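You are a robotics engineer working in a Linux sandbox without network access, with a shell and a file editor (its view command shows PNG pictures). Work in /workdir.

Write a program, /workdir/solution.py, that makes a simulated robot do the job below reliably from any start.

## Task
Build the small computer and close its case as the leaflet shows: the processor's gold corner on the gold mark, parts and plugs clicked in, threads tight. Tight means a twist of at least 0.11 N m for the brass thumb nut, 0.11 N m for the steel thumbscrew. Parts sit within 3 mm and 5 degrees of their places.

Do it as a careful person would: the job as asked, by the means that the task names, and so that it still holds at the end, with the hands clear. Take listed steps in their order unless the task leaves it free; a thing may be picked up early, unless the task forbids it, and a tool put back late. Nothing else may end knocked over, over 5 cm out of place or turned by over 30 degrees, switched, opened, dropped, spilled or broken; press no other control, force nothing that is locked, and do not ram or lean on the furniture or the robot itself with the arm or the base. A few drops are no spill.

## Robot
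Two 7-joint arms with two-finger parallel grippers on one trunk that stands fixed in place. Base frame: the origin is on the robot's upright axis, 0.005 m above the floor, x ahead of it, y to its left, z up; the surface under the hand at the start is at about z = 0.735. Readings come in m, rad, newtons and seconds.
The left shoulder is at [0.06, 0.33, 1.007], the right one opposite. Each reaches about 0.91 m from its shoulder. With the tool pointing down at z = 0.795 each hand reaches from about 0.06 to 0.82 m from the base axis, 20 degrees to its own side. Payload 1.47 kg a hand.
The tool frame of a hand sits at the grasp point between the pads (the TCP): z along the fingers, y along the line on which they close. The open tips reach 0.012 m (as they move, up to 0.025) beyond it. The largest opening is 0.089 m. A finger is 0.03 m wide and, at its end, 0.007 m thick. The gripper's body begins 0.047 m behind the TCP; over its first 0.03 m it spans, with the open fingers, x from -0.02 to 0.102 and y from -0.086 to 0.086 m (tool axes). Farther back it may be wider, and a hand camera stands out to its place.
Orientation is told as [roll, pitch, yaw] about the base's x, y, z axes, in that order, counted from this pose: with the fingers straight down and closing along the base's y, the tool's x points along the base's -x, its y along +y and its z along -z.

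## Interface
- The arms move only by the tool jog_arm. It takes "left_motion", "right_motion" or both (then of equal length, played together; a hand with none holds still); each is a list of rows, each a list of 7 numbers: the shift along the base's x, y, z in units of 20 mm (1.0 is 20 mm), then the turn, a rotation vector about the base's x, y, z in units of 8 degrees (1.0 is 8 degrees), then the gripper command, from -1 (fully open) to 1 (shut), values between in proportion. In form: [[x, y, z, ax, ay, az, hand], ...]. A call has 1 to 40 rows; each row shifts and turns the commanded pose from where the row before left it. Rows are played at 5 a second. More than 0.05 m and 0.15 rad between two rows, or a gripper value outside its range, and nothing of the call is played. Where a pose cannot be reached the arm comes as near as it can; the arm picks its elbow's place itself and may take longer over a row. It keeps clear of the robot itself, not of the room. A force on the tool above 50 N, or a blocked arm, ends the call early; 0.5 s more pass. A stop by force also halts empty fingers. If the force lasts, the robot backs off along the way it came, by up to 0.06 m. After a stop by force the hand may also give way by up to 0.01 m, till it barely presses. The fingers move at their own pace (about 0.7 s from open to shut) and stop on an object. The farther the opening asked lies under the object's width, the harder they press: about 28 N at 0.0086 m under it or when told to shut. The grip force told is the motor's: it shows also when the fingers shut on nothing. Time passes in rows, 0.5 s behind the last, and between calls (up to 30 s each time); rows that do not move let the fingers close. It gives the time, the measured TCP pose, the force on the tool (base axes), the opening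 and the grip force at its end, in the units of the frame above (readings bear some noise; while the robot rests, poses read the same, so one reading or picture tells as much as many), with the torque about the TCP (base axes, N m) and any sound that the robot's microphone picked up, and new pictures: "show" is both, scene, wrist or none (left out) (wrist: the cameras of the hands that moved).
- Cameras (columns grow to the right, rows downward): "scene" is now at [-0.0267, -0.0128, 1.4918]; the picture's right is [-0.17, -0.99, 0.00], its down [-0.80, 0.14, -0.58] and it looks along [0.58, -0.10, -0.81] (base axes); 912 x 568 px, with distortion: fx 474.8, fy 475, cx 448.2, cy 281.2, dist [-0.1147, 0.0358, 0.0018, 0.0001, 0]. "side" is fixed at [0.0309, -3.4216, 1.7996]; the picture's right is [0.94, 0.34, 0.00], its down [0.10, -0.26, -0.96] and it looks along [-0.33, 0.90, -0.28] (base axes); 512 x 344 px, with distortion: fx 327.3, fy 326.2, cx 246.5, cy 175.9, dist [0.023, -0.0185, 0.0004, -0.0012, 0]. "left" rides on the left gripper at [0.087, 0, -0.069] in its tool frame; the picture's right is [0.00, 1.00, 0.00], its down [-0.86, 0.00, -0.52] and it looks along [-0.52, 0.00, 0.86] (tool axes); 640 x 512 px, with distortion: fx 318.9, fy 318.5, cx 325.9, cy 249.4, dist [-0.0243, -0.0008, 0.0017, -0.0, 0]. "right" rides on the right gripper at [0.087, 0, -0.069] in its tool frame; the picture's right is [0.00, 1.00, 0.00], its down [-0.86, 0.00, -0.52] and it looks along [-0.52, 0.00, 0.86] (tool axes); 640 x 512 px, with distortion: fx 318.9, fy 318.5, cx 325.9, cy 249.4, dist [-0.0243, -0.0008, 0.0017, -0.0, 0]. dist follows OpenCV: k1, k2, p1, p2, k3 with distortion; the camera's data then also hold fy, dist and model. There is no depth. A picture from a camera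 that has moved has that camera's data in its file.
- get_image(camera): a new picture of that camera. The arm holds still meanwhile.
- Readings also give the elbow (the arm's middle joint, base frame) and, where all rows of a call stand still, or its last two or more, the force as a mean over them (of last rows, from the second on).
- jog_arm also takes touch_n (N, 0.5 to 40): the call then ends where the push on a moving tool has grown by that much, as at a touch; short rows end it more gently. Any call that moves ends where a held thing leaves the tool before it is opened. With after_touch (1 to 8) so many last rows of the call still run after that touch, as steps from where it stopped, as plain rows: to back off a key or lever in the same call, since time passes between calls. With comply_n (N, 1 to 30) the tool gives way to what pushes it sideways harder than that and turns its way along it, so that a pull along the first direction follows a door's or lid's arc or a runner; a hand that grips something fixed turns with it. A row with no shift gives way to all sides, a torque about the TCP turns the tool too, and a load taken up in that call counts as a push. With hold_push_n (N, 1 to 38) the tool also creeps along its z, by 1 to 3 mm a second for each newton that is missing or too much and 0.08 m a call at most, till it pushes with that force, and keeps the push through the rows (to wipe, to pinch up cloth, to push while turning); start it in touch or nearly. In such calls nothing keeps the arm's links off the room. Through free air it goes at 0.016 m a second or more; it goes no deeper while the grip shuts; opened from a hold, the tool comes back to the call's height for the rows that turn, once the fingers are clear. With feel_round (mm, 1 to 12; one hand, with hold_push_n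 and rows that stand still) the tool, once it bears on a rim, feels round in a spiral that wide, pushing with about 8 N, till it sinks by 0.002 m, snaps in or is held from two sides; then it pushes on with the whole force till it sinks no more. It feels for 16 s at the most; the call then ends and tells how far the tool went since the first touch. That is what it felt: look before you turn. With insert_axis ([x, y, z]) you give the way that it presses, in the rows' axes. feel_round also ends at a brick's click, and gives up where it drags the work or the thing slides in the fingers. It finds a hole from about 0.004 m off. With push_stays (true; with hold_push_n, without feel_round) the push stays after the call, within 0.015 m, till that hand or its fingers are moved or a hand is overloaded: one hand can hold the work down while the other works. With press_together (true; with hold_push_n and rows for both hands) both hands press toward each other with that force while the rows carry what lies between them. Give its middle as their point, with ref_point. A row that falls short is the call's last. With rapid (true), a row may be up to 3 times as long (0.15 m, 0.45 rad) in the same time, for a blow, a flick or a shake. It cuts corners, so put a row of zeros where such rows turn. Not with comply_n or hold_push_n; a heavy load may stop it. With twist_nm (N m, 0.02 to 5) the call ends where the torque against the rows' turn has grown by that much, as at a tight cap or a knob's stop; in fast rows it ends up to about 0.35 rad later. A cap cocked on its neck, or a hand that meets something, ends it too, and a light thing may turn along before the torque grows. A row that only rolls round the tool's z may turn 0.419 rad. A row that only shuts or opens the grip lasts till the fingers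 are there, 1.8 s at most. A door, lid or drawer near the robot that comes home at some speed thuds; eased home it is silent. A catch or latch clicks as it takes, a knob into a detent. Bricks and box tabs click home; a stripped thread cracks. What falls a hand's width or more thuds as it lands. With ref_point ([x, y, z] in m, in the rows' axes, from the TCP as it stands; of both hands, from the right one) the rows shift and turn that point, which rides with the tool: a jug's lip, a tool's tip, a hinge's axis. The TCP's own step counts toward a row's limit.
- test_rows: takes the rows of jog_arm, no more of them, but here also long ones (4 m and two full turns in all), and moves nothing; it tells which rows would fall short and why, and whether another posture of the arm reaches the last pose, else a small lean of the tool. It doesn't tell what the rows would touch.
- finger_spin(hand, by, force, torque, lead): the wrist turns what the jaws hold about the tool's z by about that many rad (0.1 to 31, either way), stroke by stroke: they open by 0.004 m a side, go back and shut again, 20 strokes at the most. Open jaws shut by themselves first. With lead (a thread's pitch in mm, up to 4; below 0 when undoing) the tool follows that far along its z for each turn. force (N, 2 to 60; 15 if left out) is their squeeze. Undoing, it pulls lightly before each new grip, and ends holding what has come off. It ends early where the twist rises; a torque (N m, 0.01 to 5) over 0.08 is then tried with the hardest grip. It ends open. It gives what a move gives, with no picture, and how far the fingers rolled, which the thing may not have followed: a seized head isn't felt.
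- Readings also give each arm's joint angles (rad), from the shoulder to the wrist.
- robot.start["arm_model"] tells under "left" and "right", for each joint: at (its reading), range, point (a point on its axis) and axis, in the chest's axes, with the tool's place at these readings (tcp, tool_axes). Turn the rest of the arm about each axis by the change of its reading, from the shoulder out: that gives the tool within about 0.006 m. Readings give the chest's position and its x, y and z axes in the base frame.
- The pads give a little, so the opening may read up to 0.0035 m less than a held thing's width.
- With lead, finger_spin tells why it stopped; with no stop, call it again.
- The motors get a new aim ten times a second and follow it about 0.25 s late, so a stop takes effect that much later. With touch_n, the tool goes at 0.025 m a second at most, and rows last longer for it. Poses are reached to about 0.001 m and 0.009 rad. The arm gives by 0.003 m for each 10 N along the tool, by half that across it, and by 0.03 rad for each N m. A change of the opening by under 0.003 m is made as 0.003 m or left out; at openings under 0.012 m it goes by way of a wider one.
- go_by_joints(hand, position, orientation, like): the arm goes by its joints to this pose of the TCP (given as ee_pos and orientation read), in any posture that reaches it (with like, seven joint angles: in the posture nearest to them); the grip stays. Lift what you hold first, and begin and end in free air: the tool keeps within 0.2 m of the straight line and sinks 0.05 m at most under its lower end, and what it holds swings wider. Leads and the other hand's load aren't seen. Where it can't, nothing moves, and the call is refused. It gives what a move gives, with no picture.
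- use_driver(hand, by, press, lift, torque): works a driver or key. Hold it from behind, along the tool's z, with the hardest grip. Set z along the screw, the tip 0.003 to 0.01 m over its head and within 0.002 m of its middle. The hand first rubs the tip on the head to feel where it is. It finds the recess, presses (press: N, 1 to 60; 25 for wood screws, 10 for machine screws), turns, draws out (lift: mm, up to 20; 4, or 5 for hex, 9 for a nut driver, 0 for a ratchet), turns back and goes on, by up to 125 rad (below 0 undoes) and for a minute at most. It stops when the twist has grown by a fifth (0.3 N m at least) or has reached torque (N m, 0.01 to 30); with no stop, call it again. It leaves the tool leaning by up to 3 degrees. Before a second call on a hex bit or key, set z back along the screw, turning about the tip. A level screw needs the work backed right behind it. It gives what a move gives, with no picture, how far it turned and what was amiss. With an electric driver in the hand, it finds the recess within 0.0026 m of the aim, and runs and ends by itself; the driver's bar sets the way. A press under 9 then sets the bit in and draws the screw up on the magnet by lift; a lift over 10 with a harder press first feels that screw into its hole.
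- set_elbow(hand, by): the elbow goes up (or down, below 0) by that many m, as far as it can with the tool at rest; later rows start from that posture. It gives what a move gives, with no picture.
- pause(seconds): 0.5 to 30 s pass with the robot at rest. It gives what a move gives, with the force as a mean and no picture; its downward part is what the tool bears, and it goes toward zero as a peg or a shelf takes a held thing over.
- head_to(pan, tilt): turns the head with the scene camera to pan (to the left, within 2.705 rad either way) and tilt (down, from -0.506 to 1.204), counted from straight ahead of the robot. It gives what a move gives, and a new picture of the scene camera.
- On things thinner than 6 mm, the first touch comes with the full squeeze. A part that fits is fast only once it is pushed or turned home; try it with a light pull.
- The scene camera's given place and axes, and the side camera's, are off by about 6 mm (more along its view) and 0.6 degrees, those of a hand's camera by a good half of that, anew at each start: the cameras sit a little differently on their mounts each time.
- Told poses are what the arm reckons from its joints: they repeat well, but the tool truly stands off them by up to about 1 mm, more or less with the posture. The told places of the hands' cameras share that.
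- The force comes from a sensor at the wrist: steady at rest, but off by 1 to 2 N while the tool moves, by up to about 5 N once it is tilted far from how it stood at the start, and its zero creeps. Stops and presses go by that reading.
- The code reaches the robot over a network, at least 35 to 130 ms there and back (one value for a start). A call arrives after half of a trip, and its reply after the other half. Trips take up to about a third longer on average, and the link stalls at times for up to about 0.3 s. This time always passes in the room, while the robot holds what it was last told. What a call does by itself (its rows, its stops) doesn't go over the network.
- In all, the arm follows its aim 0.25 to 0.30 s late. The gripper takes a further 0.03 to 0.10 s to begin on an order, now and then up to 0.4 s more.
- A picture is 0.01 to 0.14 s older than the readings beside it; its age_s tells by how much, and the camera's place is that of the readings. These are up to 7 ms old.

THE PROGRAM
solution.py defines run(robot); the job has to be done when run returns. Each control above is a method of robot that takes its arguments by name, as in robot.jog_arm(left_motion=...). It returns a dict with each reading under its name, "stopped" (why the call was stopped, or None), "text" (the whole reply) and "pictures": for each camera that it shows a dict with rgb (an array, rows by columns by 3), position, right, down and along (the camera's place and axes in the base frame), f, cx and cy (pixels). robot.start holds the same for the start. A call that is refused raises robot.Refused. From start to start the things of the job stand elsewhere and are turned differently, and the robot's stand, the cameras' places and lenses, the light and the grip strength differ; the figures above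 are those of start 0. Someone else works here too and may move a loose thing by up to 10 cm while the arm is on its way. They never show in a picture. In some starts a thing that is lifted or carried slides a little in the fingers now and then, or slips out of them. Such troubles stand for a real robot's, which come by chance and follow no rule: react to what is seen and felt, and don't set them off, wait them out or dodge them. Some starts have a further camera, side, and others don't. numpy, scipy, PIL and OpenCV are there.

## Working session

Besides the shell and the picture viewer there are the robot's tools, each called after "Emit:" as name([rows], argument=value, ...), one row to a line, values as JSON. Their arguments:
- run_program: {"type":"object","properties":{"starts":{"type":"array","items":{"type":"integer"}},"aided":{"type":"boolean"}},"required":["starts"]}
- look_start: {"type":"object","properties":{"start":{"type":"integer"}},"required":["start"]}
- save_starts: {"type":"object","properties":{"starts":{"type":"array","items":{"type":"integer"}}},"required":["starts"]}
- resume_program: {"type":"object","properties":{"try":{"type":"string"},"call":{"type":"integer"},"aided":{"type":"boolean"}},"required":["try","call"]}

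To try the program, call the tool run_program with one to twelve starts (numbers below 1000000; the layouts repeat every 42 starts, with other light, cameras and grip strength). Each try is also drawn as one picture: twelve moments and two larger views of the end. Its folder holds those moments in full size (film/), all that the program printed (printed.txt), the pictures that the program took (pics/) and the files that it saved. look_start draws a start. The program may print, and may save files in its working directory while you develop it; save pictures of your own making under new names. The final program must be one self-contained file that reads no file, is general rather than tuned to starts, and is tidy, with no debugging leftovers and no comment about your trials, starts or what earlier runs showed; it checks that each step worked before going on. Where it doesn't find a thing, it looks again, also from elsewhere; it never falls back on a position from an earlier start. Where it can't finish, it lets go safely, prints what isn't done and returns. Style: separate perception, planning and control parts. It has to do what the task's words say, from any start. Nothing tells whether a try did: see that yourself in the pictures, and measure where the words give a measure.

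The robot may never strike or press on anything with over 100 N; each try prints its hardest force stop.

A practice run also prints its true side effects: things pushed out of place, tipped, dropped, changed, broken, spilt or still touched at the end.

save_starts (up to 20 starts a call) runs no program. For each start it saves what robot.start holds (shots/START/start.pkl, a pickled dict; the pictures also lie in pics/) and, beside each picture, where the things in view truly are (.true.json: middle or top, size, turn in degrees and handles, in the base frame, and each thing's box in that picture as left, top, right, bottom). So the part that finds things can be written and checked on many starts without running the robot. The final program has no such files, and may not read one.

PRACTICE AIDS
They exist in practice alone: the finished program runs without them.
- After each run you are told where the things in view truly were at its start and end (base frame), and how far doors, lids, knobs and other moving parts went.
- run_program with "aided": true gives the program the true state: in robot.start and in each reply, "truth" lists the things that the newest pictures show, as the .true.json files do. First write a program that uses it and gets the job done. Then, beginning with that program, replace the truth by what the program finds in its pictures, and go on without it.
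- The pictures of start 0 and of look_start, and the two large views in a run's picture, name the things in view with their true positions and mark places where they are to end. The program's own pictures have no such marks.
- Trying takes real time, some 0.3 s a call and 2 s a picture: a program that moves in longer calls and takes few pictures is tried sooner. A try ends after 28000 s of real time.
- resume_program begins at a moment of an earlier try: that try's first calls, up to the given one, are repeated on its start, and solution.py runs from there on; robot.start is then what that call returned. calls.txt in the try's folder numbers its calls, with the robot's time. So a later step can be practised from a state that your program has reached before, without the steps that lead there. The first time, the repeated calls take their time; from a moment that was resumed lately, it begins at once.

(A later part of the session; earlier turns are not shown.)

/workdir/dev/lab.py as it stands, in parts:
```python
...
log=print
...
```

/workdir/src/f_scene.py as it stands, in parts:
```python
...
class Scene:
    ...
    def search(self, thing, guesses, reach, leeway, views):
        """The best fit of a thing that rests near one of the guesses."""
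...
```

```bash
cd /workdir && cat src/n_grasps.py
```

```text
APPROACH = 0.055
HOVER = 0.008
HAND_OVER_COST, SET_ASIDE_COST = 3.0, 11.0
CRAMPED_COST, DESPERATE_COST = 9.0, 15.0
STROKE = 1.6  # rad of one turning stroke on a thread
HOOD_LIFT, HOOD_TURNING_PLACE = 0.14, (0.56, -0.33)
GIVING_SLACK, TAKING_SLACK = 0.012, 0.018


@dataclass(eq=False)
class Stance:
    """How a hand stands to a part, and the opening that leaves its fingers room there."""
    hand: "Hand"
    grip: Grip
    twin: np.ndarray
    opening: float
    cost: float
    later: list = ()

    def tool(self, part_pose, back=0.0):
        return part_pose @ self.twin @ self.grip.backed(back)


def cheapest(stances):
    return min((stance for stance in stances if np.isfinite(stance.cost)), key=lambda stance: stance.cost, default=None)


def backward(T, distance):
    return T @ shift(z=-distance)


def upward(T, distance):
    return shift(z=1.3 * distance) @ T


def finger_room(poses, width, scenery):
    """The opening for a grip that passes through some tool poses, and a cost that grows as the room shrinks."""
    scenery = scenery[np.linalg.norm(scenery.centre - poses[0][:3, 3], axis=1) < scenery.radius + 0.3]

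    def free(opening, nudge=np.eye(4)):
        return all(gripper_shape(min(opening, WIDEST)).at(nudge @ T).clearance(scenery, 0.002) > 0.2 * MM for T in poses)

    slacks = list(itertools.takewhile(lambda slack: free(width + slack), np.array((0, 3, 5, 8, 12, 18, 26)) * MM))
    if len(slacks) < 2:
        return WIDEST, np.inf
    sideways = unit(np.cross(poses[0][:3, 1], Z))
    blocked = sum(not free(width + slacks[-1] / 2, shift(*sideways * step * MM)) for step in (-4, -1.5, 1.5, 4))
    return min(width + min(slacks[-1], MM + 0.65 * slacks[-1]), WIDEST), 0.15 * (7 - len(slacks)) ** 2 + 0.5 * blocked ** 2


def waists(part):
    """Places where a part as it lies has two opposite faces side by side: the middle, the way across and the width."""
    shape, up, found = part.shape[part.shape.hard], part.T[2, :3], {}
    for i in np.argsort(-np.prod(shape.half, 1))[:3]:
        R, half, centre = shape.R[i], shape.half[i], shape.centre[i]
        closings = list(R.T)
        if shape.round[i]:
            level = unit(np.cross(R[:, 2], up + 0.01 * R[:, 0]))
            closings[:2] = axis_rotations(R[:, 2], np.array((0, -12, 12, -24, 24, -60, 60, 90)) * DEG) @ level
        top, along = centre + up * (0.999 - shape[[i]].cast(centre + up, -up[None])[0]), R[:, half.argmax()] * half.max()
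        places = [centre, top] + [centre + share * along for share in (-0.7, 0.7) if half.max() > 0.012]
        for closing, place in itertools.product((way for way in closings if abs(way @ up) < 0.55), places):
            (near, _, facing_near), (far, _, facing_far) = (shape.cast(place + side * closing, -side * closing[None]) for side in (1, -1))
            if min(facing_near[0] @ closing, -facing_far[0] @ closing) > 0.98 and 2 - near[0] - far[0] < WIDEST - 0.01:
                middle = place + closing * (far - near) / 2
                found[tuple(np.r_[middle * 400, np.abs(closing) * 20, closing @ up * 20].round())] = middle, closing, 2 - near[0] - far[0]
    return found.values()


def loose_grips(part, scenery):
    """Grips from above that have room on a part as it lies, with the deepest bite for each way of standing to it."""
    up = part.T[2, :3]
    scenery = scenery[np.linalg.norm(scenery.centre - part.T[:3, 3], axis=1) < scenery.radius + 0.25].at(inverse(part.T))
    for (middle, closing, width), lean, aside in itertools.product(waists(part), (0, -0.25, 0.25, -0.45, 0.45, -0.65, 0.65), (0, -12, 12)):
        along = unit(closing * (closing @ up) - up + lean * np.cross(closing, up))
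        lever = np.linalg.norm(np.cross(middle - part.middle, up))
        for bite in (14, 8, 4, 2.5, 1.5):
            tips = middle / MM + bite * along + aside * np.cross(closing, along)
            grips = [grip for grip in pinch(tips, along, closing, round(width / MM, 1), 3 / min(bite, 15 - abs(aside)) + 30 * lever + abs(lean))
                     if all(gripper_shape(grip.width + slack).at(grip.T).clearance(scenery, 0.002) > 0.2 * MM for slack in (3 * MM, 0))]
            if grips and gripper_shape(grips[0].width + 1.5 * MM).at(grips[0].T).clearance(part.shape, 0.002) > 0.5 * MM:
                yield from grips
                break


@functools.lru_cache(200)
def second_grips(part, grip):
    """The grips that have room on a part beside a first one: each with its twin, its opening and that room."""
    def swept(width, slack):
        opened = gripper_shape(min(width + slack, WIDEST))
        return Shape.join([gripper_shape(width), opened, opened.at(shift(z=-0.025))])

    holding, found = swept(grip.width, GIVING_SLACK).at(grip.T), []
    for new in (*part.grips, *part.spare_grips):
        taking = swept(new.width, TAKING_SLACK).at(new.T)
        for twin in (twin for twin in part.twins if (twin @ new.T)[:3, 2] @ grip.T[:3, 2] < 0.3):
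            room = taking.at(twin).clearance(holding, 0.005)
            if room > 0.3 * MM:
                found.append((new, twin, min(new.width + TAKING_SLACK, WIDEST), room))
    return found


class Planner:
    """Chooses grips, viewpoints and routes for the hands as they stand in the scene."""

    def __init__(self, scene, hands):
        self.scene, self.hands = scene, hands
        self.failures = []  # the hands and tool poses at which a step went wrong
        self.parked = {hand: Reach(hand.kinematics, scene.obstacles()).posture([self.parking(hand)])[0] for hand in hands}

    @staticmethod
    def parking(hand):
        return facing(-Z, X, (0.4, 0.34 if hand.side == "left" else -0.43, 1.13))

    def partner(self, hand):
        return self.hands[hand is self.hands[0]]

    def blame(self, hand, T):
        """A cost that makes a hand stand otherwise where a step has gone wrong before."""
        return sum(1 + (gap(T, tool)[1] < 0.1) for other, tool in self.failures if other is hand and gap(T, tool)[0] < 0.12)

    def reach(self, hand, partner_joints=None, without=None, hands_meet=False, load=None):
        partner = self.partner(hand)
        places, radii = Reach(partner.kinematics, None, load=partner.load).balls(partner.joints if partner_joints is None else partner_joints)
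        count = len(partner.kinematics.ball_radii if hands_meet else radii)
        return Reach(hand.kinematics, self.scene.obstacles(hand.part, without), (places[:, :count], radii[:count]), load or hand.load)

    def route(self, hand, poses):
        """Postures that lead to above the first pose, in a posture that suits them all; None if there are none."""
        reach = self.reach(hand, hands_meet=bool(self.partner(hand).part))
        joints, cost = reach.posture([reach.above(poses[0]), *poses], hand.joints)
        return self.reach(hand).route(hand.joints, joints, hand.trail) if np.isfinite(cost) else None

    def is_free(self, part):
        """Whether a part can be swung about with the arm."""
        return part.meeting is None and part is not self.scene.hood and not part.engaged

    def carrying(self, part, start, end):
        """The poses through which a plug or the hood is carried straight; none for parts that swing with the arm."""
        if part.meeting is not None:
            return [shift(*self.scene.case.T[:3, :3] @ part.detour * MM) @ halfway(start, end), end]
        if part is not self.scene.hood:
            return []
        height, yaw = self.scene.level + HOOD_LIFT, wrap(yaw_of(end) - yaw_of(start))
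        turning = [flat_pose(*HOOD_TURNING_PLACE, height, yaw_of(start) + angle) for angle in np.linspace(0, yaw, 6)]
        nearer = shift(*self.scene.case.T[:3, 0] * min(0, 0.62 - start[0, 3])) @ start
        return [shift(z=0.04) @ start] + [shift(z=height - T[2, 3]) @ T for T in (nearer, *turning, end)] + [end]

    def stances(self, part, part_pose, hand, grip, way_out, carried=(), twins=None):
        """A stance for each twin of a part at a pose; `way_out` gives the tool's pose before or after."""
        scenery = self.scene.finger_obstacles(part)
        load = None if grip in part.presses else part.bounds.at(inverse(grip.T))
        reach = self.reach(hand, self.parked[self.partner(hand)], part, load=load)
        for twin in twins or part.twins:
            T, *later = (pose @ twin @ grip.T for pose in (part_pose, *carried))
            if T[2, 2] < -0.3:
                opening, cost = finger_room([T, way_out(T, 0.02), way_out(T, APPROACH), *later], grip.width, scenery)
                if np.isfinite(cost):
                    cost += reach.posture([reach.above(way_out(T, APPROACH)), T, *later])[1]
                    yield Stance(hand, grip, twin, opening, cost + self.blame(hand, T) + 0.1 * grip.cost, later)

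    def seating(self, part, hand, grip):
        """The best stance for setting a part into its seat with a grip."""
        if part.pitch and (grip.T[2, 2] > -0.87 or abs(grip.T[2, 1]) > 0.1):
            return None
        seat = self.scene.case.T @ shift(z=part.drop) @ part.seat
        further = [seat @ turn(-Z * STROKE * share) for share in (0.5, 1) if part.pitch]
        if part.meeting is not None and not hand.part:
            further = self.carrying(part, seat, self.scene.case.T @ part.meeting)
        return cheapest(self.stances(part, seat, hand, grip, upward, further))

    def pressing(self, part):
        """The best stance for pressing on the top of a part that rests in its seat."""
        return cheapest(stance for hand, grip in itertools.product(self.hands, part.presses)
                        for stance in self.stances(part, self.scene.case.T @ part.seat, hand, grip, upward))

    def free_place(self, hand):
        """A tool pose at which the held part touches the bench in a free place, or None."""
        part, scene = hand.part, self.scene
        spots = apply(scene.case.T, [(x, y, 0.02) for x in np.arange(-0.17, 0.16, 0.03) for y in np.arange(-0.5, 0.52, 0.03)])
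        room = scene.scenery(part, scene.bench).distance(spots) - part.size
        attitudes = [hand.aim] * int(hand.aim[2, 2] < -0.7) + [facing(-Z, bearing(yaw)) for yaw in (0, -90, 90)]
        for spot in spots[np.argsort(0.05 * np.linalg.norm(spots - hand.aim[:3, 3], axis=1) - np.minimum(room, 0.06))[:40]]:
            for attitude in attitudes:
                lying = pose(attitude[:3, :3], spot) @ inverse(hand.grip.T)
                lowest = Shape.join([part.shape, gripper_shape(hand.grip.width).at(hand.grip.T)]).at(lying).corners()[:, 2].min()
                lying = shift(z=scene.level - lowest) @ lying
                if cheapest(self.stances(part, shift(z=0.002) @ lying, hand, hand.grip, upward, twins=part.twins[:1])):
                    return lying @ hand.grip.T
        return None

    def takings(self, part, giver, grip, costs):
        """The stances in which the other hand can take a part from a grip, with the costs from there on."""
        taker = self.partner(giver)
        if part.meeting is not None and giver.side == "left":
            return []
        return [Stance(taker, new, twin, opening, HAND_OVER_COST + new.cost + costs[taker, new] - 50 * room)
                for new, twin, opening, room in second_grips(part, grip) if np.isfinite(costs[taker, new])]

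    def costs_to_seat(self, part):
        """For each hand and grip, the cost of getting the part seated from there, by hand-overs if need be."""
        costs = {}
        for hand, grip in itertools.product(self.hands, (*part.grips, *part.spare_grips)):
            seating = self.seating(part, hand, grip) if grip in part.grips else None
            costs[hand, grip] = seating.cost if seating else np.inf
        for _ in range(2 if part.spare_grips else 0):
            costs = {key: min([cost, *(stance.cost for stance in self.takings(part, *key, costs))]) for key, cost in costs.items()}
        return costs

    def picking(self, part, costs):
        """The stance in which to pick a part up: with its own grips if they have room, else with any that has."""
        def rate(options, twins=None):
            for hand, grip, cost in options:
                for stance in self.stances(part, part.T, hand, grip, backward, carried, twins) if np.isfinite(cost) else ():
                    stance.cost += grip.cost + cost + 3 * abs(stance.tool(part.T)[2, 1])
                    yield stance

        def onward(hand, grip):
            ways = [self.seating(part, hand, grip), *self.takings(part, hand, grip, costs)]
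            return min([SET_ASIDE_COST, *(way.cost + 1 for way in ways if way)])

        carried = self.carrying(part, part.T, self.scene.case.T @ (part.seat if part.meeting is None else part.meeting))
        stances = list(rate((*key, cost) for key, cost in costs.items()))
        if not carried and not any(stance.cost < CRAMPED_COST - 1 for stance in stances):
            scenery = self.scene.finger_obstacles(part)
            grips = sorted(loose_grips(part, scenery), key=lambda grip: grip.cost + finger_room([part.T @ grip.T], grip.width, scenery)[1])
            options = ((hand, grip, onward(hand, grip)) for grip in grips for hand in self.hands
                       if cheapest(self.stances(part, part.T, hand, grip, backward, twins=part.twins[:1])))
            stances += rate(itertools.islice(options, 60), part.twins[:1])
        return cheapest(stances)

    def picking_cost(self, part, hood_pose):
        """What it would cost to pick a part up and seat it if the hood stood at that pose."""
        hood = self.scene.hood
        hood.T, actual = hood_pose, hood.T
        stance, hood.T = self.picking(part, self.costs_to_seat(part)), actual
        return stance.cost if stance else np.inf

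    def hood_removal(self):
        """The stance for taking the hood to a free place well to the right of the case."""
        hood, scenery = self.scene.hood, self.scene.scenery(self.scene.hood, self.scene.bench)
        places = [self.scene.case.T @ flat_pose(x, y, 0, yaw * DEG)
                  for x, y, yaw in itertools.product((0, 0.05, -0.05, 0.1, 0.16), (-0.43, -0.47, -0.39), (-90, 90))]
        free = [shift(z=0.012) @ T for T in places if HOOD[:1].at(T).clearance(scenery) > 0.015]
        return cheapest(stance for T in free[:6] for grip in hood.grips
                        for stance in self.stances(hood, hood.T, self.hands[1], grip, backward, self.carrying(hood, hood.T, T)))

    def way_up(self, hand):
        """The pose above a hand at which it is clear of everything: drawn toward the shoulder if it is out of reach."""
        reach, inward = self.reach(hand), unit((hand.kinematics.shoulder - hand.aim[:3, 3]) * (1, 1, 0))
        poses = (reach.above(shift(*inward * distance) @ hand.aim) for distance in (0, 0.015, 0.03, 0.06))
        return next((T for T in poses if len(hand.kinematics.postures(T))), hand.aim)

    def meeting_poses(self, giver, taken, reach):
        """Poses in free air at which the held part could pass to a second tool pose in its frame, each with a cost."""
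        given = giver.grip.T
        spread = facing(unit(given[:3, 2] - taken[:3, 2]), given[:3, 2] + taken[:3, 2] + 0.01 * given[:3, 0], giver.part.middle)
        toward_taker = facing(-Y if giver.side == "left" else Y, -Z) @ inverse(spread)
        rolls = (0, -35, 35) if given[:3, 2] @ taken[:3, 2] > -0.9 else (0, -90, 90, 180)
        for (y, cost), yaw, roll in itertools.product(((0.2, 0), (0.08, 0.3)), (0, -35, 35), rolls):
            T = shift(*apply(self.scene.case.T, (-0.05, y, 0.06))) @ turn(Z * yaw * DEG) @ turn(Y * roll * DEG) @ toward_taker
            T = max((reach.above(T @ tool) @ inverse(tool) for tool in (given, taken)), key=lambda raised: raised[2, 3])
            yield T, cost + 4 * (T[2, 3] - self.scene.level)

    def meeting(self, giver, taking):
        """The pose at which a part is best handed over, and its cost."""
        part, taken, case = giver.part, taking.tool(np.eye(4)), self.scene.case.T
        alone, best = Reach(giver.kinematics, self.scene.obstacles(part), load=giver.load), (None, np.inf)
        for T, surcharge in self.meeting_poses(giver, taken, alone) if part.meeting is None else [(case @ part.meeting, 0)]:
            joints, cost = alone.posture([T @ giver.grip.T, backward(T @ giver.grip.T, APPROACH)], giver.joints)
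            cost += surcharge + self.blame(giver, T @ giver.grip.T) + self.blame(taking.hand, T @ taken)
            if cost < best[1]:
                beside, before = self.reach(taking.hand, joints, part, hands_meet=True), backward(T @ taken, 2 * APPROACH)
                way = [beside.above(before), before, *(later @ taken for later in (T, *self.carrying(part, T, case @ part.seat)))]
                best = min(best, (T, cost + beside.posture(way)[1]), key=lambda option: option[1])
        return best

    def route_to_see(self, hand, target, sights):
        """A route to the first of some sights of a target (direction, distance, camera sides) that the hand can get to."""
        partner = self.partner(hand)
        raised = Reach(partner.kinematics, self.scene.obstacles()).posture([shift(z=0.04) @ partner.aim], partner.joints, 20)[0]
        reach = self.reach(hand, None if raised is None else np.array([partner.joints, raised]))
        for direction, distance, sides in sights:
            poses = [T for T in (tool_to_see(target, direction, distance, side) for side in sides) if reach.hand_room(T) > 0.022]
            joints, cost, T = min(((*reach.posture([T], hand.joints), T) for T in poses), key=lambda option: option[1], default=(0, np.inf, 0))
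            if cost < 1.3 and reach.room(joints).min() > 0.018:
                route = reach.route(hand.joints, joints, hand.trail, roundabout=False)
                if route:
                    return route
        return []

    def route_to_watch(self, holder):
        """A route to where the other hand's camera best tells where a held part is."""
        part, hand = holder.part, self.partner(holder)
        foot = part.T @ shift(z=part.depth / 2)
        scenery = Shape.join([self.scene.scenery(part), gripper_shape(holder.width).at(holder.T)])
        target, nearest = apply(part.T, part.middle * (1, 1, 0.5)), 0.19 + part.size

        def information(camera):
            edges = Edges(View.imagined(camera), part.placed, scenery, 3 + 30 * part.size)
            J = edges.jacobian(foot) * np.repeat((MM, DEG), 3) * edges.weight[:, None]
            return J.T @ J

        def doubt(direction):
            variances = np.diag(np.linalg.inv(known + information(facing(-direction, Z, target + direction * nearest))))
            crossing = max(0, (unit(holder.kinematics.shoulder - target) - unit(hand.kinematics.shoulder - target)) @ direction)
            return variances @ (1, 1, 0.3, 0.1, 0.1, 0) * (1 + 6 * crossing)

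        known = information(holder.T @ CAMERA_ON_TOOL) + np.eye(6)
        directions = [bearing(azimuth, tilt) for azimuth in range(0, 360, 30) for tilt in (40, 58)]
        sights = [(value * (nearest + further) ** 2, direction, nearest + further)
                  for direction, value in zip(directions, map(doubt, directions)) for further in (0, 0.04, 0.09)]
        return self.route_to_see(hand, target, [(direction, distance, [side * unit(np.cross(Z, direction)) - Z for side in (0, -1, 1, -9, 9)])
                                                for _, direction, distance in sorted(sights, key=lambda sight: sight[0])])
```

```bash
cd /workdir && cat src/m_paths.py
```

```text
HAND_BALLS = np.array([(0, side * y, z, r) for side in (-1, 1)
                       for y, z, r in ((0.015, 0.005, 0.025), (0.04, -0.005, 0.025), (0.06, -0.055, 0.03))]
                      + [(0, 0, -0.09, 0.055), (0.094, 0, -0.082, 0.025)])
FOLLOW_LIMIT = 1.0


class Reach:
    """Postures and joint paths of one arm that keep off the obstacles and off the other arm's balls."""

    def __init__(self, kinematics, obstacles, other_balls=None, load=None):
        self.kinematics, self.obstacles, self.other_balls = kinematics, obstacles, other_balls
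        self.hand_balls = HAND_BALLS if load is None else np.vstack([HAND_BALLS, np.c_[load.corners(), np.full(8, 0.005)]])

    def balls(self, joints):
        """Places (postures by balls) and radii of the balls of the arm, then of the hand and its load."""
        tools, places = self.kinematics.forward(joints)
        return (np.concatenate([places, apply(tools, self.hand_balls[:, :3])], 1),
                np.r_[self.kinematics.ball_radii, self.hand_balls[:, 3]])

    def room(self, joints, with_hand=True):
        """The clearance of each ball in each posture; without the hand, that counts against the other arm only."""
        places, radii = self.balls(joints)
        count = len(radii) if with_hand else len(self.kinematics.ball_radii)
        room = np.ones(places.shape[:2])
        room[:, :count] = self.obstacles.distance(places[:, :count])
        if self.other_balls is not None:
            others, other_radii = self.other_balls
            apart = cdist(places.reshape(-1, 3), others.reshape(-1, 3)) - np.tile(other_radii, len(others))
            room = np.minimum(room, apart.min(1).reshape(room.shape))
        return room - radii

    def hand_room(self, T):
        """The clearance of the hand and its load at a tool pose, or at each of an array of them."""
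        return (self.obstacles.distance(apply(T, self.hand_balls[:, :3])) - self.hand_balls[:, 3]).min(-1)

    def above(self, T):
        """The tool pose, raised until the hand and its load are clear of the obstacles."""
        poses = np.array([shift(z=height) @ T for height in np.arange(0, 0.25, 0.01)])
        room = self.hand_room(poses)
        return poses[np.argmax(room > min(0.02, room.max() - 0.003))]

    def strain(self, joints):
        """How awkward each posture is."""
        swivel = self.kinematics.swivel(self.kinematics.forward(joints)[1])
        return (0.5 * swivel ** 2 + 0.06 * joints[:, 2] ** 2 + 0.04 * joints[:, 4] ** 2
                + 32 * np.maximum(0, 0.25 - self.kinematics.margin(joints)) ** 2
                + 3 * np.maximum(0, 0.8 - joints[:, 3]) + 2 * np.maximum(0, 0.35 - np.abs(joints[:, 5])))

    def posture(self, poses, near=None, pull=0.05):
        """The best posture at the first pose from which the tool can go straight through the others, and its cost."""
        costs, later = 0, None
        for T in reversed(poses):
            joints = self.kinematics.postures(T)
            if not len(joints):
                return None, np.inf
            own = self.strain(joints)
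            keep = np.argsort(own)[:70]
            joints, room = joints[keep], self.room(joints[keep], with_hand=False).min(1)
            own = np.where(room > 0.005, own[keep] / len(poses) + 1500 * np.maximum(0, 0.045 - room) ** 2, np.inf)
            if later is not None:
                change = np.abs(joints[:, None] - later).max(2)
                own += (costs + np.where(change < FOLLOW_LIMIT, change ** 2, np.inf)).min(1)
            costs, later = own, joints
        if near is not None:
            costs = costs + pull * np.abs(later - near).max(1) + 0.3 * (later[:, 5] * near[5] < 0)
        return later[costs.argmin()], costs.min()

    def passable(self, start, end):
        """Whether the straight way between two postures is free."""
        room = self.room(np.linspace(start, end, 4 + int(np.abs(end - start).max() / 0.08)))
        return np.all(room > np.minimum(0.025, room[[0, -1]].min(0) - 0.004))

    def legs(self, start, end):
        """The straight way between two postures, cut into legs that are as direct as the robot demands."""
        tips, middle = self.kinematics.forward(np.linspace(start, end, 15))[0][:, :3, 3], (start + end) / 2
        if (tips[:, 2].min() > tips[[0, -1], 2].min() - 0.04
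                and np.linalg.norm(tips - np.linspace(tips[0], tips[-1], 15), axis=1).max() < 0.17):
            return [end]
        return self.legs(start, middle) + self.legs(middle, end)

    def stopovers(self, start, end):
        """Postures near the way between two others, with the tool raised or drawn in."""
        for arm_share, roll_share in ((0, 0), (1, 1), (0.5, 0.5), (0, 1), (1, 0), (0.5, 0), (0.5, 1)):
            joints = start + (end - start) * np.r_[[arm_share] * 6, roll_share]
            T = self.kinematics.forward(joints)[0][0]
            inward = unit((0.4, self.kinematics.shoulder[1] * 0.7, T[2, 3]) - T[:3, 3])
            for offset in (0 * Z, 0.07 * Z, 0.16 * Z, -0.1 * T[:3, 2], 0.04 * Z + 0.14 * inward, 0.22 * Z + 0.12 * inward):
                options = self.kinematics.postures(shift(*offset) @ T)
                if len(options):
                    options = options[np.argsort(np.sum((options - joints) ** 2, 1))[:30]]
                    yield options[np.minimum(self.room(options).min(1), 0.04).argmax()]

    def scattered(self, start, end):
        """Easy, free postures scattered round the way between two others, most densely at its ends."""
        chance = np.random.default_rng(0)
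        shares, spreads = chance.uniform(-0.5, 1.5, (2000, 1)).clip(0, 1), chance.uniform(0.1, 0.45, (2000, 1))
        joints = start + (end - start) * shares + spreads * chance.normal(size=(2000, 7))
        easy = self.strain(joints) < 0.4 + self.strain(np.array([start, end])).max()
        return joints[easy & (self.kinematics.margin(joints) > 0.08) & (self.room(joints).min(1) > 0.045)][:150]

    def route_among(self, nodes):
        """The quickest free way from the first of some postures to the second, or None."""
        times = 0.9 + cdist(nodes, nodes)
        for _ in range(8 * len(nodes)):
            length, before = dijkstra(times, indices=0, return_predecessors=True)
            if not np.isfinite(length[1]):
                break
            path = [1]
            while path[0]:
                path.insert(0, before[path[0]])
            blocked = next((leg for leg in zip(path, path[1:]) if not self.passable(*nodes[list(leg)])), None)
            if blocked is None:
                return [joints for leg in zip(path, path[1:]) for joints in self.legs(*nodes[list(leg)])]
            times[blocked] = np.inf
        return None

    def route(self, start, end, trail, roundabout=True):
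        """Postures to pass through on the way from one to another, if any. The trail by which the arm came may lead out again."""
        if self.passable(start, end):
            return self.legs(start, end)
        nodes = np.array([start, end, *trail, *(joints for joints in self.stopovers(start, end) if self.room(joints).min() > 0.015)])
        return self.route_among(nodes) or roundabout and self.route_among(np.vstack([nodes, self.scattered(start, end)]))


def tool_to_see(target, direction, distance, toward):
    """The tool pose that puts the camera at a distance from the target, on the `toward` side of the fingers."""
    sight = facing(-direction, toward, target + direction * distance)
    return sight @ turn(Z * np.pi / 2) @ turn(X * -8 * DEG) @ inverse(CAMERA_ON_TOOL)
```

```bash
cd /workdir && cat dev/refan.py | head -30; cat > dev/refs.py <<'E'
exec(open('/workdir/dev/lab.py').read())
import re
for f in sorted(glob.glob(f'runs/{sys.argv[1]}_start*/log.txt')):
    N=int(f.split('start')[1].split('/')[0]); seen=set(); L=open(f).read().split('\n')
    for i,l in enumerate(L):
        if l.startswith('REFUSED'):
            side,ctl=l.split()[1:3]
            q=np.array(re.search(r'\[(.*?)\]',l)[1].split(),float)
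            g=lambda k: np.array(re.search(k+r"': array\(\[(.*?)\]",l)[1].split(','),float)
            if ctl!='go_by_joints': print(N,i+1,side,ctl); continue
            key=tuple(q)+tuple(g('like'))
            if key in seen: continue
            seen.add(key)
            print(N,i+1,side[0],'q',q,'d',(g('like')-q).round(2),'to',g('position'), 'OK' if L[i+1].lstrip().startswith('#') else '')
E
python3 dev/refs.py 020 | sed 's/  */ /g; s/\[ /[/g' | cut -c1-150 | head -70
```

```text
# re-orients the fan in saved surveys -> /workdir/known/N.pkl (mounts, poses)
exec(open('/workdir/dev/lab.py').read())
os.makedirs('known',exist_ok=True)
for i in map(int,sys.argv[1:]):
    run=sorted(glob.glob(f'runs/*_start{i}/found.pkl'))[-1].split('/')[1]
    S=Scene(parts_in_order()); M=pickle.load(open(f'runs/{run}/cal.pkl','rb'))[0]
    for t,T in zip(S.things,pickle.load(open(f'runs/{run}/found.pkl','rb'))): t.T=T
    S.settle(S.parts[10],load_run(run,M,'*survey'))
    pickle.dump((M,[t.T for t in S.things]),open(f'known/{i}.pkl','wb'))
20 526 l q [0.27 -0.84 0.38 2.46 -2.71 -1.11 2.74] d [-0.72 -0.51 -0.1 0.16 -0.02 -0.36 0.11] to [0.15 0.25 1.03] OK
20 528 l q [-0.12 -1.11 0.33 2.54 -2.71 -1.3 2.76] d [-0.33 -0.24 -0.05 0.08 -0.02 -0.17 0.09] to [0.15 0.25 1.03] OK
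20 530 l q [-0.34 -1.25 0.31 2.58 -2.7 -1.4 2.75] d [-0.11 -0.1 -0.03 0.04 -0.03 -0.07 0.1 ] to [0.15 0.25 1.03] 
20 531 l q [-0.34 -1.25 0.31 2.58 -2.7 -1.4 2.75] d [-0.05 -0.05 -0.02 0.02 -0.02 -0.04 0.05] to [0.16 0.24 1.03] OK
20 533 l q [-0.4 -1.29 0.3 2.6 -2.69 -1.44 2.73] d [0.01 -0.01 -0.01 0. -0.03 0. 0.07] to [0.16 0.24 1.03] 
20 572 l q [0.27 -0.84 0.38 2.45 -2.7 -1.11 2.73] d [-0.72 -0.51 -0.1 0.17 -0.03 -0.36 0.12] to [0.15 0.25 1.03] OK
20 574 l q [-0.12 -1.1 0.34 2.53 -2.71 -1.3 2.77] d [-0.33 -0.25 -0.06 0.09 -0.02 -0.17 0.08] to [0.15 0.25 1.03] OK
20 579 l q [-0.4 -1.28 0.3 2.59 -2.69 -1.43 2.73] d [0.01 -0.02 -0.01 0.01 -0.03 -0.01 0.07] to [0.16 0.24 1.04] 
23 731 l q [0.87 -0.53 -0.94 2.23 2.7 -1.28 1.37] d [-0.03 0.48 0.46 -0.35 -1.33 1.25 0.52] to [0.68 0.19 1.24] OK
23 733 l q [0.81 -0.28 -0.68 2.05 2.06 -0.64 1.61] d [0.03 0.23 0.2 -0.17 -0.69 0.61 0.28] to [0.68 0.19 1.24] OK
23 736 l q [0.86 -0.05 -0.5 1.88 1.35 -0.04 1.91] d [0. 0.46 0.47 -0.35 -1.33 1.24 0.53] to [0.46 -0.11 0.96] 
23 737 l q [0.86 -0.05 -0.5 1.88 1.35 -0.04 1.91] d [0. 0.23 0.23 -0.17 -0.67 0.62 0.26] to [0.59 -0.09 1.12] OK
24 87 l q [-1.55 -0.53 1.27 2.44 -2.52 -0.98 -0.69] d [0.74 0.13 -0.49 0.01 1.03 0.74 0.48] to [0.55 0.22 1.03] OK
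24 216 l q [-0.18 -0.76 0.16 2.35 -1.37 0.24 1.43] d [-0.19 -0.31 0.19 0.35 -1.37 -1.34 1.46] to [0.22 0.26 0.98] OK
24 218 l q [-0.3 -0.92 0.26 2.54 -2. -0.44 2.1 ] d [-0.07 -0.15 0.09 0.16 -0.74 -0.66 0.79] to [0.22 0.26 0.98] OK
24 220 l q [-0.37 -1.02 0.3 2.64 -2.32 -0.79 2.44] d [0. -0.05 0.05 0.06 -0.42 -0.31 0.45] to [0.22 0.26 0.98] OK
24 222 l q [-0.42 -1.06 0.33 2.68 -2.49 -0.96 2.61] d [0.05 -0.01 0.02 0.02 -0.25 -0.14 0.28] to [0.22 0.26 0.98] OK
24 224 l q [-0.45 -1.09 0.35 2.7 -2.58 -1.05 2.69] d [0.08 0.02 0. 0. -0.16 -0.05 0.2 ] to [0.22 0.26 0.98] 
24 264 l q [-0.46 -1.1 0.35 2.71 -2.62 -1.09 2.73] d [0.09 0.03 0. -0.01 -0.12 -0.01 0.16] to [0.22 0.26 0.98] OK
24 266 l q [-0.48 -1.11 0.35 2.72 -2.65 -1.12 2.74] d [0.11 0.04 0. -0.02 -0.09 0.02 0.15] to [0.22 0.26 0.98] 
24 267 l q [-0.48 -1.11 0.35 2.72 -2.65 -1.12 2.74] d [0.06 0.02 0. -0.01 -0.04 0.01 0.08] to [0.22 0.26 0.98] 
24 268 l q [-0.48 -1.11 0.35 2.72 -2.65 -1.12 2.74] d [0.03 0.01 0. -0.01 -0.02 0.01 0.04] to [0.23 0.26 0.98] 
24 309 l q [-0.48 -1.11 0.35 2.72 -2.65 -1.12 2.74] d [0.02 0. 0. -0.01 -0.01 0. 0.02] to [0.23 0.26 0.98] 
24 310 l q [-0.48 -1.11 0.35 2.72 -2.65 -1.12 2.74] d [0.01 0. 0. 0. 0. 0. 0.01] to [0.23 0.26 0.98] 
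25 162 r q [0.35 0.46 0.05 0.96 0.5 1.88 -1. ] d [0.25 0.49 0. -0.35 -0.54 -0.3 -1.44] to [0.62 0.07 0.97] OK
26 131 r q [-0.67 -0.49 -0.12 2.32 -1.42 0.33 0.72] d [-0.32 -0.09 -0.15 0.36 -1.43 -1.24 1.02] to [0.2 -0.47 0.94] 
26 132 r q [-0.67 -0.49 -0.12 2.32 -1.42 0.33 0.72] d [-0.16 -0.04 -0.08 0.18 -0.71 -0.62 0.51] to [0.38 -0.61 1.08] OK
26 136 r q [-1.03 -0.57 -0.25 2.68 -2.83 -0.92 1.71] d [0.48 0.23 0.03 -0.17 1.19 0.76 -0.37] to [0.48 -0.57 1.03] OK
26 138 r q [-0.75 -0.46 -0.26 2.6 -2.25 -0.53 1.54] d [0.2 0.12 0.04 -0.09 0.61 0.37 -0.2 ] to [0.48 -0.57 1.03] OK
26 141 r q [-0.52 -0.34 -0.24 2.52 -1.64 -0.15 1.33] d [0.46 0.24 0.05 -0.17 1.19 0.75 -0.37] to [0.52 -0.48 0.94] OK
26 271 l q [-1.32 0.34 1.74 2.06 2.78 -1.16 0.49] d [0.93 -0.02 -0.79 -0.2 -1.41 1.16 -1.54] to [0.69 0.07 1.07] OK
26 273 l q [-0.85 0.33 1.35 1.96 2.06 -0.58 -0.26] d [0.46 -0.01 -0.4 -0.1 -0.69 0.58 -0.79] to [0.69 0.07 1.07] OK
26 275 l q [-0.64 0.34 1.17 1.9 1.73 -0.3 -0.68] d [0.25 -0.02 -0.22 -0.04 -0.36 0.3 -0.37] to [0.69 0.07 1.07] OK
26 278 l q [-0.38 0.31 0.94 1.86 1.39 0.01 -1.06] d [0.93 0.01 -0.77 -0.19 -1.45 1.15 -1.5 ] to [0.49 -0.03 0.96] OK
26 802 r q [-0.96 -0.51 0.08 2.23 -1.32 0.16 0.61] d [-0.64 -0.12 0.05 0.28 -1.32 -1.42 0.89] to [0.2 -0.47 1.02] 
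26 803 r q [-0.96 -0.51 0.08 2.23 -1.32 0.16 0.61] d [-0.32 -0.06 0.03 0.14 -0.66 -0.71 0.45] to [0.38 -0.62 1.15] OK
26 808 r q [-0.27 0.23 -0.32 1.61 -2.8 -0.98 2.44] d [0.27 -0.15 0.09 0.25 1.35 0.84 -1.13] to [0.71 -0.37 1.17] OK
26 810 r q [-0.15 0.15 -0.25 1.73 -2.14 -0.56 1.9 ] d [0.15 -0.07 0.02 0.13 0.69 0.42 -0.59] to [0.71 -0.37 1.17] OK
26 813 r q [-0.12 0.08 -0.1 1.84 -1.55 -0.14 1.41] d [0.38 -0.15 -0.03 0.28 1.46 0.84 -1.23] to [0.59 -0.27 1.02] 
26 814 r q [-0.12 0.08 -0.1 1.84 -1.55 -0.14 1.41] d [0.19 -0.08 -0.02 0.14 0.73 0.42 -0.61] to [0.7 -0.36 1.13] OK
26 818 r q [0.24 -0.07 -0.11 2.12 -0.09 0.7 0.18] d [0.57 -0.3 -0.03 0.19 1.35 -0.95 -0.96] to [0.54 -0.12 1.2 ] OK
26 820 r q [0.51 -0.22 -0.11 2.22 0.6 0.22 -0.31] d [0.3 -0.15 -0.03 0.09 0.66 -0.47 -0.47] to [0.54 -0.12 1.2 ] OK
26 823 r q [0.76 -0.37 -0.1 2.32 1.24 -0.24 -0.74] d [0.61 -0.31 -0.07 0.19 1.38 -0.96 -1. ] to [0.24 -0.21 1.02] 
26 824 r q [0.76 -0.37 -0.1 2.32 1.24 -0.24 -0.74] d [0.31 -0.16 -0.04 0.1 0.69 -0.48 -0.5 ] to [0.44 -0.17 1.12] OK
26 847 r q [1.36 -0.68 -0.17 2.48 2.62 -1.23 -1.76] d [-0.46 -0.43 0.34 0.27 0.33 -0.05 -0.35] to [0.15 -0.29 0.99] OK
26 849 r q [1.16 -0.89 -0.01 2.62 2.77 -1.25 -1.91] d [-0.26 -0.22 0.18 0.13 0.18 -0.03 -0.2 ] to [0.15 -0.29 0.99] OK
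26 851 r q [1.07 -1. 0.07 2.69 2.85 -1.27 -1.98] d [-0.17 -0.11 0.1 0.06 0.1 -0.01 -0.13] to [0.15 -0.29 0.99] 
26 852 r q [1.07 -1. 0.07 2.69 2.85 -1.27 -1.98] d [-0.08 -0.06 0.05 0.03 0.05 -0.01 -0.06] to [0.16 -0.28 1. ] OK
26 854 r q [1.07 -1.03 0.08 2.71 2.85 -1.28 -1.97] d [-0.08 -0.03 0.04 0.01 0.05 0. -0.07] to [0.16 -0.28 1. ] 
26 901 r q [1.66 -0.58 -1.11 2.59 2.49 -0.94 -0.53] d [-1.34 -0.56 0.99 0.14 0.43 -0.23 -2.32] to [0.19 -0.35 0.99] OK
26 903 r q [1. -0.87 -0.62 2.66 2.69 -1.06 -1.67] d [-0.68 -0.27 0.5 0.07 0.23 -0.11 -1.18] to [0.19 -0.35 0.99] OK
26 905 r q [0.71 -1.02 -0.38 2.7 2.78 -1.13 -2.21] d [-0.39 -0.12 0.26 0.03 0.14 -0.04 -0.64] to [0.19 -0.35 0.99] OK
26 907 r q [0.57 -1.1 -0.26 2.72 2.82 -1.16 -2.47] d [-0.25 -0.04 0.14 0.01 0.1 -0.01 -0.38] to [0.19 -0.35 0.99] 
26 908 r q [0.57 -1.1 -0.26 2.72 2.82 -1.16 -2.47] d [-0.13 -0.02 0.07 0. 0.05 -0.01 -0.19] to [0.2 -0.35 0.99] 
26 948 r q [0.57 -1.1 -0.26 2.72 2.82 -1.16 -2.47] d [-0.06 -0.01 0.04 0. 0.02 0. -0.09] to [0.2 -0.35 0.99] OK
26 950 r q [0.6 -1.11 -0.25 2.72 2.81 -1.18 -2.45] d [-0.09 0. 0.03 0. 0.03 0.02 -0.11] to [0.2 -0.35 0.99] OK
26 952 r q [0.6 -1.13 -0.23 2.72 2.8 -1.18 -2.46] d [-0.09 0.02 0.01 0. 0.04 0.02 -0.1 ] to [0.2 -0.35 0.99] 
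28 286 r q [-0.12 0.47 1.09 1.87 1.52 -0.89 0.62] d [1.03 0.2 -0.8 0.09 -1.16 0.43 -0.23] to [0.39 0.29 0.87] OK
29 176 l q [-0.35 0.56 0.52 1.56 2.81 -1.22 -0.25] d [-0.11 -0.08 -0.34 0.44 -2.34 0.13 0.41] to [0.65 0.64 1.12] OK
29 552 l q [0.91 0.31 -1.07 2.01 -2.96 -0.9 1.03] d [-0.53 -0.64 0.79 0.8 1.7 1.1 -1.62] to [0.44 0.25 0.88] OK
29 554 l q [0.81 -0.01 -0.84 2.41 -2.1 -0.35 0.2 ] d [-0.43 -0.32 0.56 0.4 0.84 0.55 -0.79] to [0.44 0.25 0.88] OK
30 59 r q [0.13 0.22 1.24 2.47 -1.4 1.06 -2.5 ] d [-0.29 0.06 -0.44 0.13 1.2 1.04 1.92] to [0.12 -0.34 0.95] OK
30 61 r q [-0.01 0.25 1.02 2.54 -0.8 1.58 -1.54] d [-0.15 0.03 -0.22 0.06 0.6 0.52 0.96] to [0.12 -0.34 0.95] OK
30 63 r q [-0.07 0.25 0.89 2.57 -0.5 1.84 -1.07] d [-0.09 0.03 -0.09 0.03 0.3 0.26 0.49] to [0.12 -0.34 0.95] OK
30 65 r q [-0.07 0.25 0.81 2.59 -0.35 1.96 -0.84] d [-0.09 0.03 -0.01 0.01 0.15 0.14 0.26] to [0.12 -0.34 0.95] 
30 66 r q [-0.07 0.25 0.81 2.59 -0.35 1.96 -0.84] d [-0.04 0.01 -0.01 0. 0.07 0.07 0.13] to [0.14 -0.34 0.93] 
31 201 r q [1.88 -0.39 -1.32 2.48 2.29 -0.75 -1.79] d [-0.53 0.46 0.76 -0.23 -0.9 0.26 -0.16] to [0.56 -0.08 1.03] OK
31 204 r q [1.33 0.07 -0.54 2.24 1.42 -0.48 -1.98] d [-0.51 0.47 0.74 -0.22 -0.93 0.25 -0.13] to [0.46 0.21 0.86] OK
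31 675 r q [0.12 0.29 0.92 2.39 -0.66 1.86 -1.51] d [-0.19 0. -0.21 0.18 0.5 0.26 0.91] to [0.12 -0.32 0.96] OK
31 677 r q [0.05 0.28 0.79 2.48 -0.41 1.99 -1.06] d [-0.12 0.01 -0.08 0.09 0.25 0.13 0.46] to [0.12 -0.32 0.96] OK
```

```bash
cd /workdir && sed -n 1,50p src/k_kinematics.py; cat dev/fake.py dev/lab.py | cut -c1-220
```

```text
# ======================================================================================
# Planning: postures, paths, grasps and viewpoints
# ======================================================================================

TIGHTEST_FOLD = 2.85  # of the elbow: beyond it the wrist meets the arm's own foot
JOINT_STIFFNESS = np.array((1200, 1200, 800, 800, 800, 640, 640))
TOOL_GIVE = np.diag((0.17 * MM, 0.17 * MM, 0.3 * MM, 0.028, 0.028, 0.028))


class Kinematics:
    """Closed-form kinematics of one arm, built from the model that the robot tells."""

    def __init__(self, model, chest):
        self.at = np.array(model["at"])
        self.low, self.high = np.array(model["range"]).T
        self.high[3] = TIGHTEST_FOLD
        self.points = apply(chest, model["point"])
        self.axes = unit(np.array(model["axis"]) @ chest[:3, :3].T)
        tool_axes = Rotation.from_matrix(np.array(model["tool_axes"]).T).as_matrix()
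        self.tool = chest @ pose(tool_axes, model["tcp"])
        shoulder, upper, elbow, wrist, flange = self.points[[0, 2, 3, 4, 6]]
        hinge, ahead, across = self.axes[3], self.axes[4] * np.sign(self.axes[4] @ (wrist - elbow)), self.axes[5]
        balls = [(2, elbow, 0.06), (4, wrist, 0.055), (1, shoulder - 0.07 * self.axes[1], 0.065),
                 (2, (shoulder + upper) / 2, 0.065), (3, elbow + 0.095 * hinge, 0.06),
                 (3, wrist - 0.27 * ahead + 0.07 * hinge, 0.055), (4, wrist + 0.035 * across, 0.055),
                 (4, wrist - 0.085 * ahead + 0.035 * across, 0.05), (5, wrist - 0.02 * across, 0.055),
                 (5, flange - self.axes[6] * ((flange - wrist) @ self.axes[6]), 0.055), (5, flange, 0.05)]
        balls += [(3, wrist - back * ahead, 0.055) for back in (0.12, 0.18, 0.25)]
        self.ball_links, self.ball_places, self.ball_radii = (np.array(column) for column in zip(*balls))
        self.shoulder = shoulder

    def forward(self, joints):
        """Tool poses and the places of the balls that stand for the arm, for an array of postures."""
        angles = np.atleast_2d(joints) - self.at
        T, places = np.eye(4), np.zeros((len(angles), len(self.ball_links), 3))
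        for link, (axis, point, angle) in enumerate(zip(self.axes, self.points, angles.T)):
            step = np.tile(np.eye(4), (len(angles), 1, 1))
            step[:, :3, :3] = axis_rotations(axis, angle)
            step[:, :3, 3] = point - step[:, :3, :3] @ point
            T = T @ step
            places[:, self.ball_links == link] = apply(T, self.ball_places[self.ball_links == link])
        return T @ self.tool, places

    def give(self, joints):
        """How far the tool is shifted and turned by each newton that pushes on it."""
        T, *nudged = self.forward(joints + 1e-4 * np.eye(8, 7, -1))[0]
        J = np.array([step_between(T, other) for other in nudged]).T / 1e-4
        return (J / JOINT_STIFFNESS @ J.T + TOOL_GIVE)[:, :3]

    @staticmethod
class Fake:
    """kinematic stand-in"""
    class Refused(Exception): pass
    def __init__(s,i):
        s.start=pickle.load(open(f'/workdir/shots/{i}/start.pkl' if i<12 else f'/workdir/known/{i}_start.pkl','rb')); s.d=dict(s.start,stopped=None); s.d.pop('arm_model'); s.d['pictures']=pickle.load(open('/workdir/shots
    def go_by_joints(s,hand,position,orientation,like): s.d.update({hand+'_ee_pos':position,hand+'_orientation':orientation,hand+'_joint angles':like}); s.d['time']+=2.5; s.d['stopped']=None; return dict(s.d)
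    def jog_arm(s,**k):
        far={}
        for side,h in s.H.items():
            T=h.T
            for r in k.get(side+'_motion',[]):
                T=pose((turn(np.array(r[3:6])*8*DEG)@T)[:3,:3],T[:3,3]+np.array(r[:3])*.02); s.d[side+'_width']=max((1-r[6])*WIDEST/2,s.w.get(side,0)); s.d['time']+=.2
            if side+'_motion' in k:
                Q=h.kinematics.postures(T)
                while not len(Q): T=stepped(T,0.2*step_between(T,h.T)); Q=h.kinematics.postures(T); far['out of reach']=1
                q=Q[np.abs(Q-h.joints).max(1).argmin()]
                s.go_by_joints(side,T[:3,3],Rotation.from_matrix((T@TOOL_DOWN)[:3,:3]).as_euler('xyz'),q); s.d['time']-=2
        s.last=str(k.keys()); return dict(s.d,stopped='twist' if 'twist_nm' in k else None,**far)
    last=''; w={}
    def finger_spin(s,**k): return dict(s.d,stopped='torque asked')
    def get_image(s,camera): return s.d
def dry(i,run,only=()):
    global save_view,ATTEMPTS
    save_view=lambda *a:None; ATTEMPTS=3
    R=Fake(i); B=Builder(R); S=B.scene; F=pickle.load(open(f'/workdir/known/{i}.pkl','rb'))[1]
    def fc(v): S.case.T=F[0]; S.bench.T=F[1]; S.leaflet.T=F[0]@shift(.18,.33); return True
    def ff(v):
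        log('views',len(v))
        for t,T in zip(S.things,F): t.T=T
        return True
    S.find_case=fc; S.calibrate=lambda *v:True; S.orient=lambda *a:None; S.find_fixtures=ff; S.find=lambda p,v:setattr(p,'astray',False) or 1; S.follow=lambda *a,**k:True; S.anchor=lambda v:[np.eye(4)]*len(v)
    g=B.grasp
    def grasp(st,p,*a): R.w[st.hand.side]=st.grip.width; return g(st,p,*a)
    B.grasp=grasp; S.settle=lambda *a:None; sd=B.screw_down; B.screw_down=lambda *a:sd(*a) or True; ph=B.press_home; B.press_home=lambda p:ph(p) or B.planner.pressing(p) is not None
    def pr(h,*a): h.clicked=True; return 0
    B.press=pr; ld=B.lay_down
    def lay(h):
        p=h.part; ld(h); m=apply(p.T,p.middle); r=min((flat_pose(0,0,S.level,a*DEG)@r for r in p.rests for a in range(0,360,5)),key=lambda T:min(gap(T@w,p.T)[1] for w in p.twins)); p.T=shift(*(m-apply(r,p.middle))[:2])@r
    B.lay_down=lay
    B.survey()
    for p in S.parts:
        t=time.time(); log('PART',p.name)
        try:
            if not only or any(o in p.name for o in only): persist(B.install,p)
        except Exception as e: log('GAVEUP',p.name,e if isinstance(e,Failed) else traceback.format_exc())
        for h in B.hands: h.part=None
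        p.T=S.case.T@p.seat; p.seated=True; p.home=('case',p.seat); log('  cpu %.1f'%(time.time()-t))
    log('calls',NCALL[0],'time',R.d['time']); return B
def state(i,upto=None):
    """builder with the scene of start i, parts before `upto` seated, hands parked"""
    global save_view
    save_view=lambda *a:None
    R=Fake(i); B=Builder(R); S=B.scene
    for t,T in zip(S.things,pickle.load(open(f'/workdir/known/{i}.pkl','rb'))[1]): t.T=T
    for h in B.hands: h.swing(B.planner.parked[h])
    for p in S.parts:
        if upto is None or upto in p.name: return B,S,B.planner,p
        p.T=S.case.T@p.seat; p.seated=True; p.home=('case',p.seat)
import glob,os,sys,pickle,time
os.makedirs('/tmp/t',exist_ok=True); os.chdir('/tmp/t')
for _f in sorted(glob.glob('/workdir/src/*.py'))+['/workdir/dev/devlog.py']: exec(compile(open(_f).read(),_f,'exec'))
os.chdir('/workdir'); sys.path.insert(0,'/workdir/dev')
from tools import mont
np.set_printoptions(precision=2,suppress=True,linewidth=200,legacy='1.25')
log=print
def load_view(f,mounts=None):
    d=pickle.load(open(f,'rb')); v=View.__new__(View); v.touch=None; v.__dict__.update(d); v.blinds=Shape(*d['blinds']); v.mount=np.eye(4) if mounts is None else mounts[v.side]; v.name=os.path.basename(f)[2:-4]; v.n=int(
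def load_run(run,mounts=None,pat='*'):
    return sorted((load_view(f,mounts) for f in glob.glob(f'/workdir/runs/{run}/v_{pat}.pkl')),key=lambda v:v.n)
def gam(im,g=0.7): return (255*(im/255.)**g).astype(np.uint8)
def upright(v,im):
    d=v.T[2,:2] if v.T[2,2]>-0.95 else v.T[0,:2]
    if abs(d[1])>abs(d[0]): return np.ascontiguousarray(im if d[1]<0 else im[::-1,::-1])
    return np.ascontiguousarray(np.rot90(im,1 if d[0]>0 else -1))
def onz(v,uv,z):
    n=cv2.undistortPoints(np.array(uv,float).reshape(-1,1,2),v.K,v.dist).reshape(-1,2); r=np.c_[n,np.ones(len(n))]@v.T[:3,:3].T
    return v.eye+r*((z-v.eye[2])/r[:,2])[:,None]
def overlay(v,S,scenery,scale=3,g=0.7,crop=None,pad=8,size=None,dots=True):
    e=Edges(v,S,scenery,2.5)
    if not len(e.points): crop=crop or (0,0,640,512)
    x0,y0,x1,y1=crop or (*np.maximum(e.pixels.min(0)-pad,0).astype(int),*(e.pixels.max(0)+pad).astype(int))
    if size: scale=size/max(x1-x0,y1-y0)
    im=cv2.resize(gam(v.rgb[y0:y1,x0:x1,::-1],g),None,fx=scale,fy=scale,interpolation=cv2.INTER_CUBIC)
    if len(e.points) and dots:
        pl,st=peaks(e.response(3)); ok=(st*(abs(pl)<0.8)).max(1)>0.4
        for q,o in zip((e.pixels-(x0,y0)+.5)*scale-.5,ok): cv2.circle(im,tuple((q*8).astype(int)),7 if scale>1.5 else 3,(255,255,0) if o else (255,0,255),-1,cv2.LINE_8,3)
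    return upright(v,im)
```

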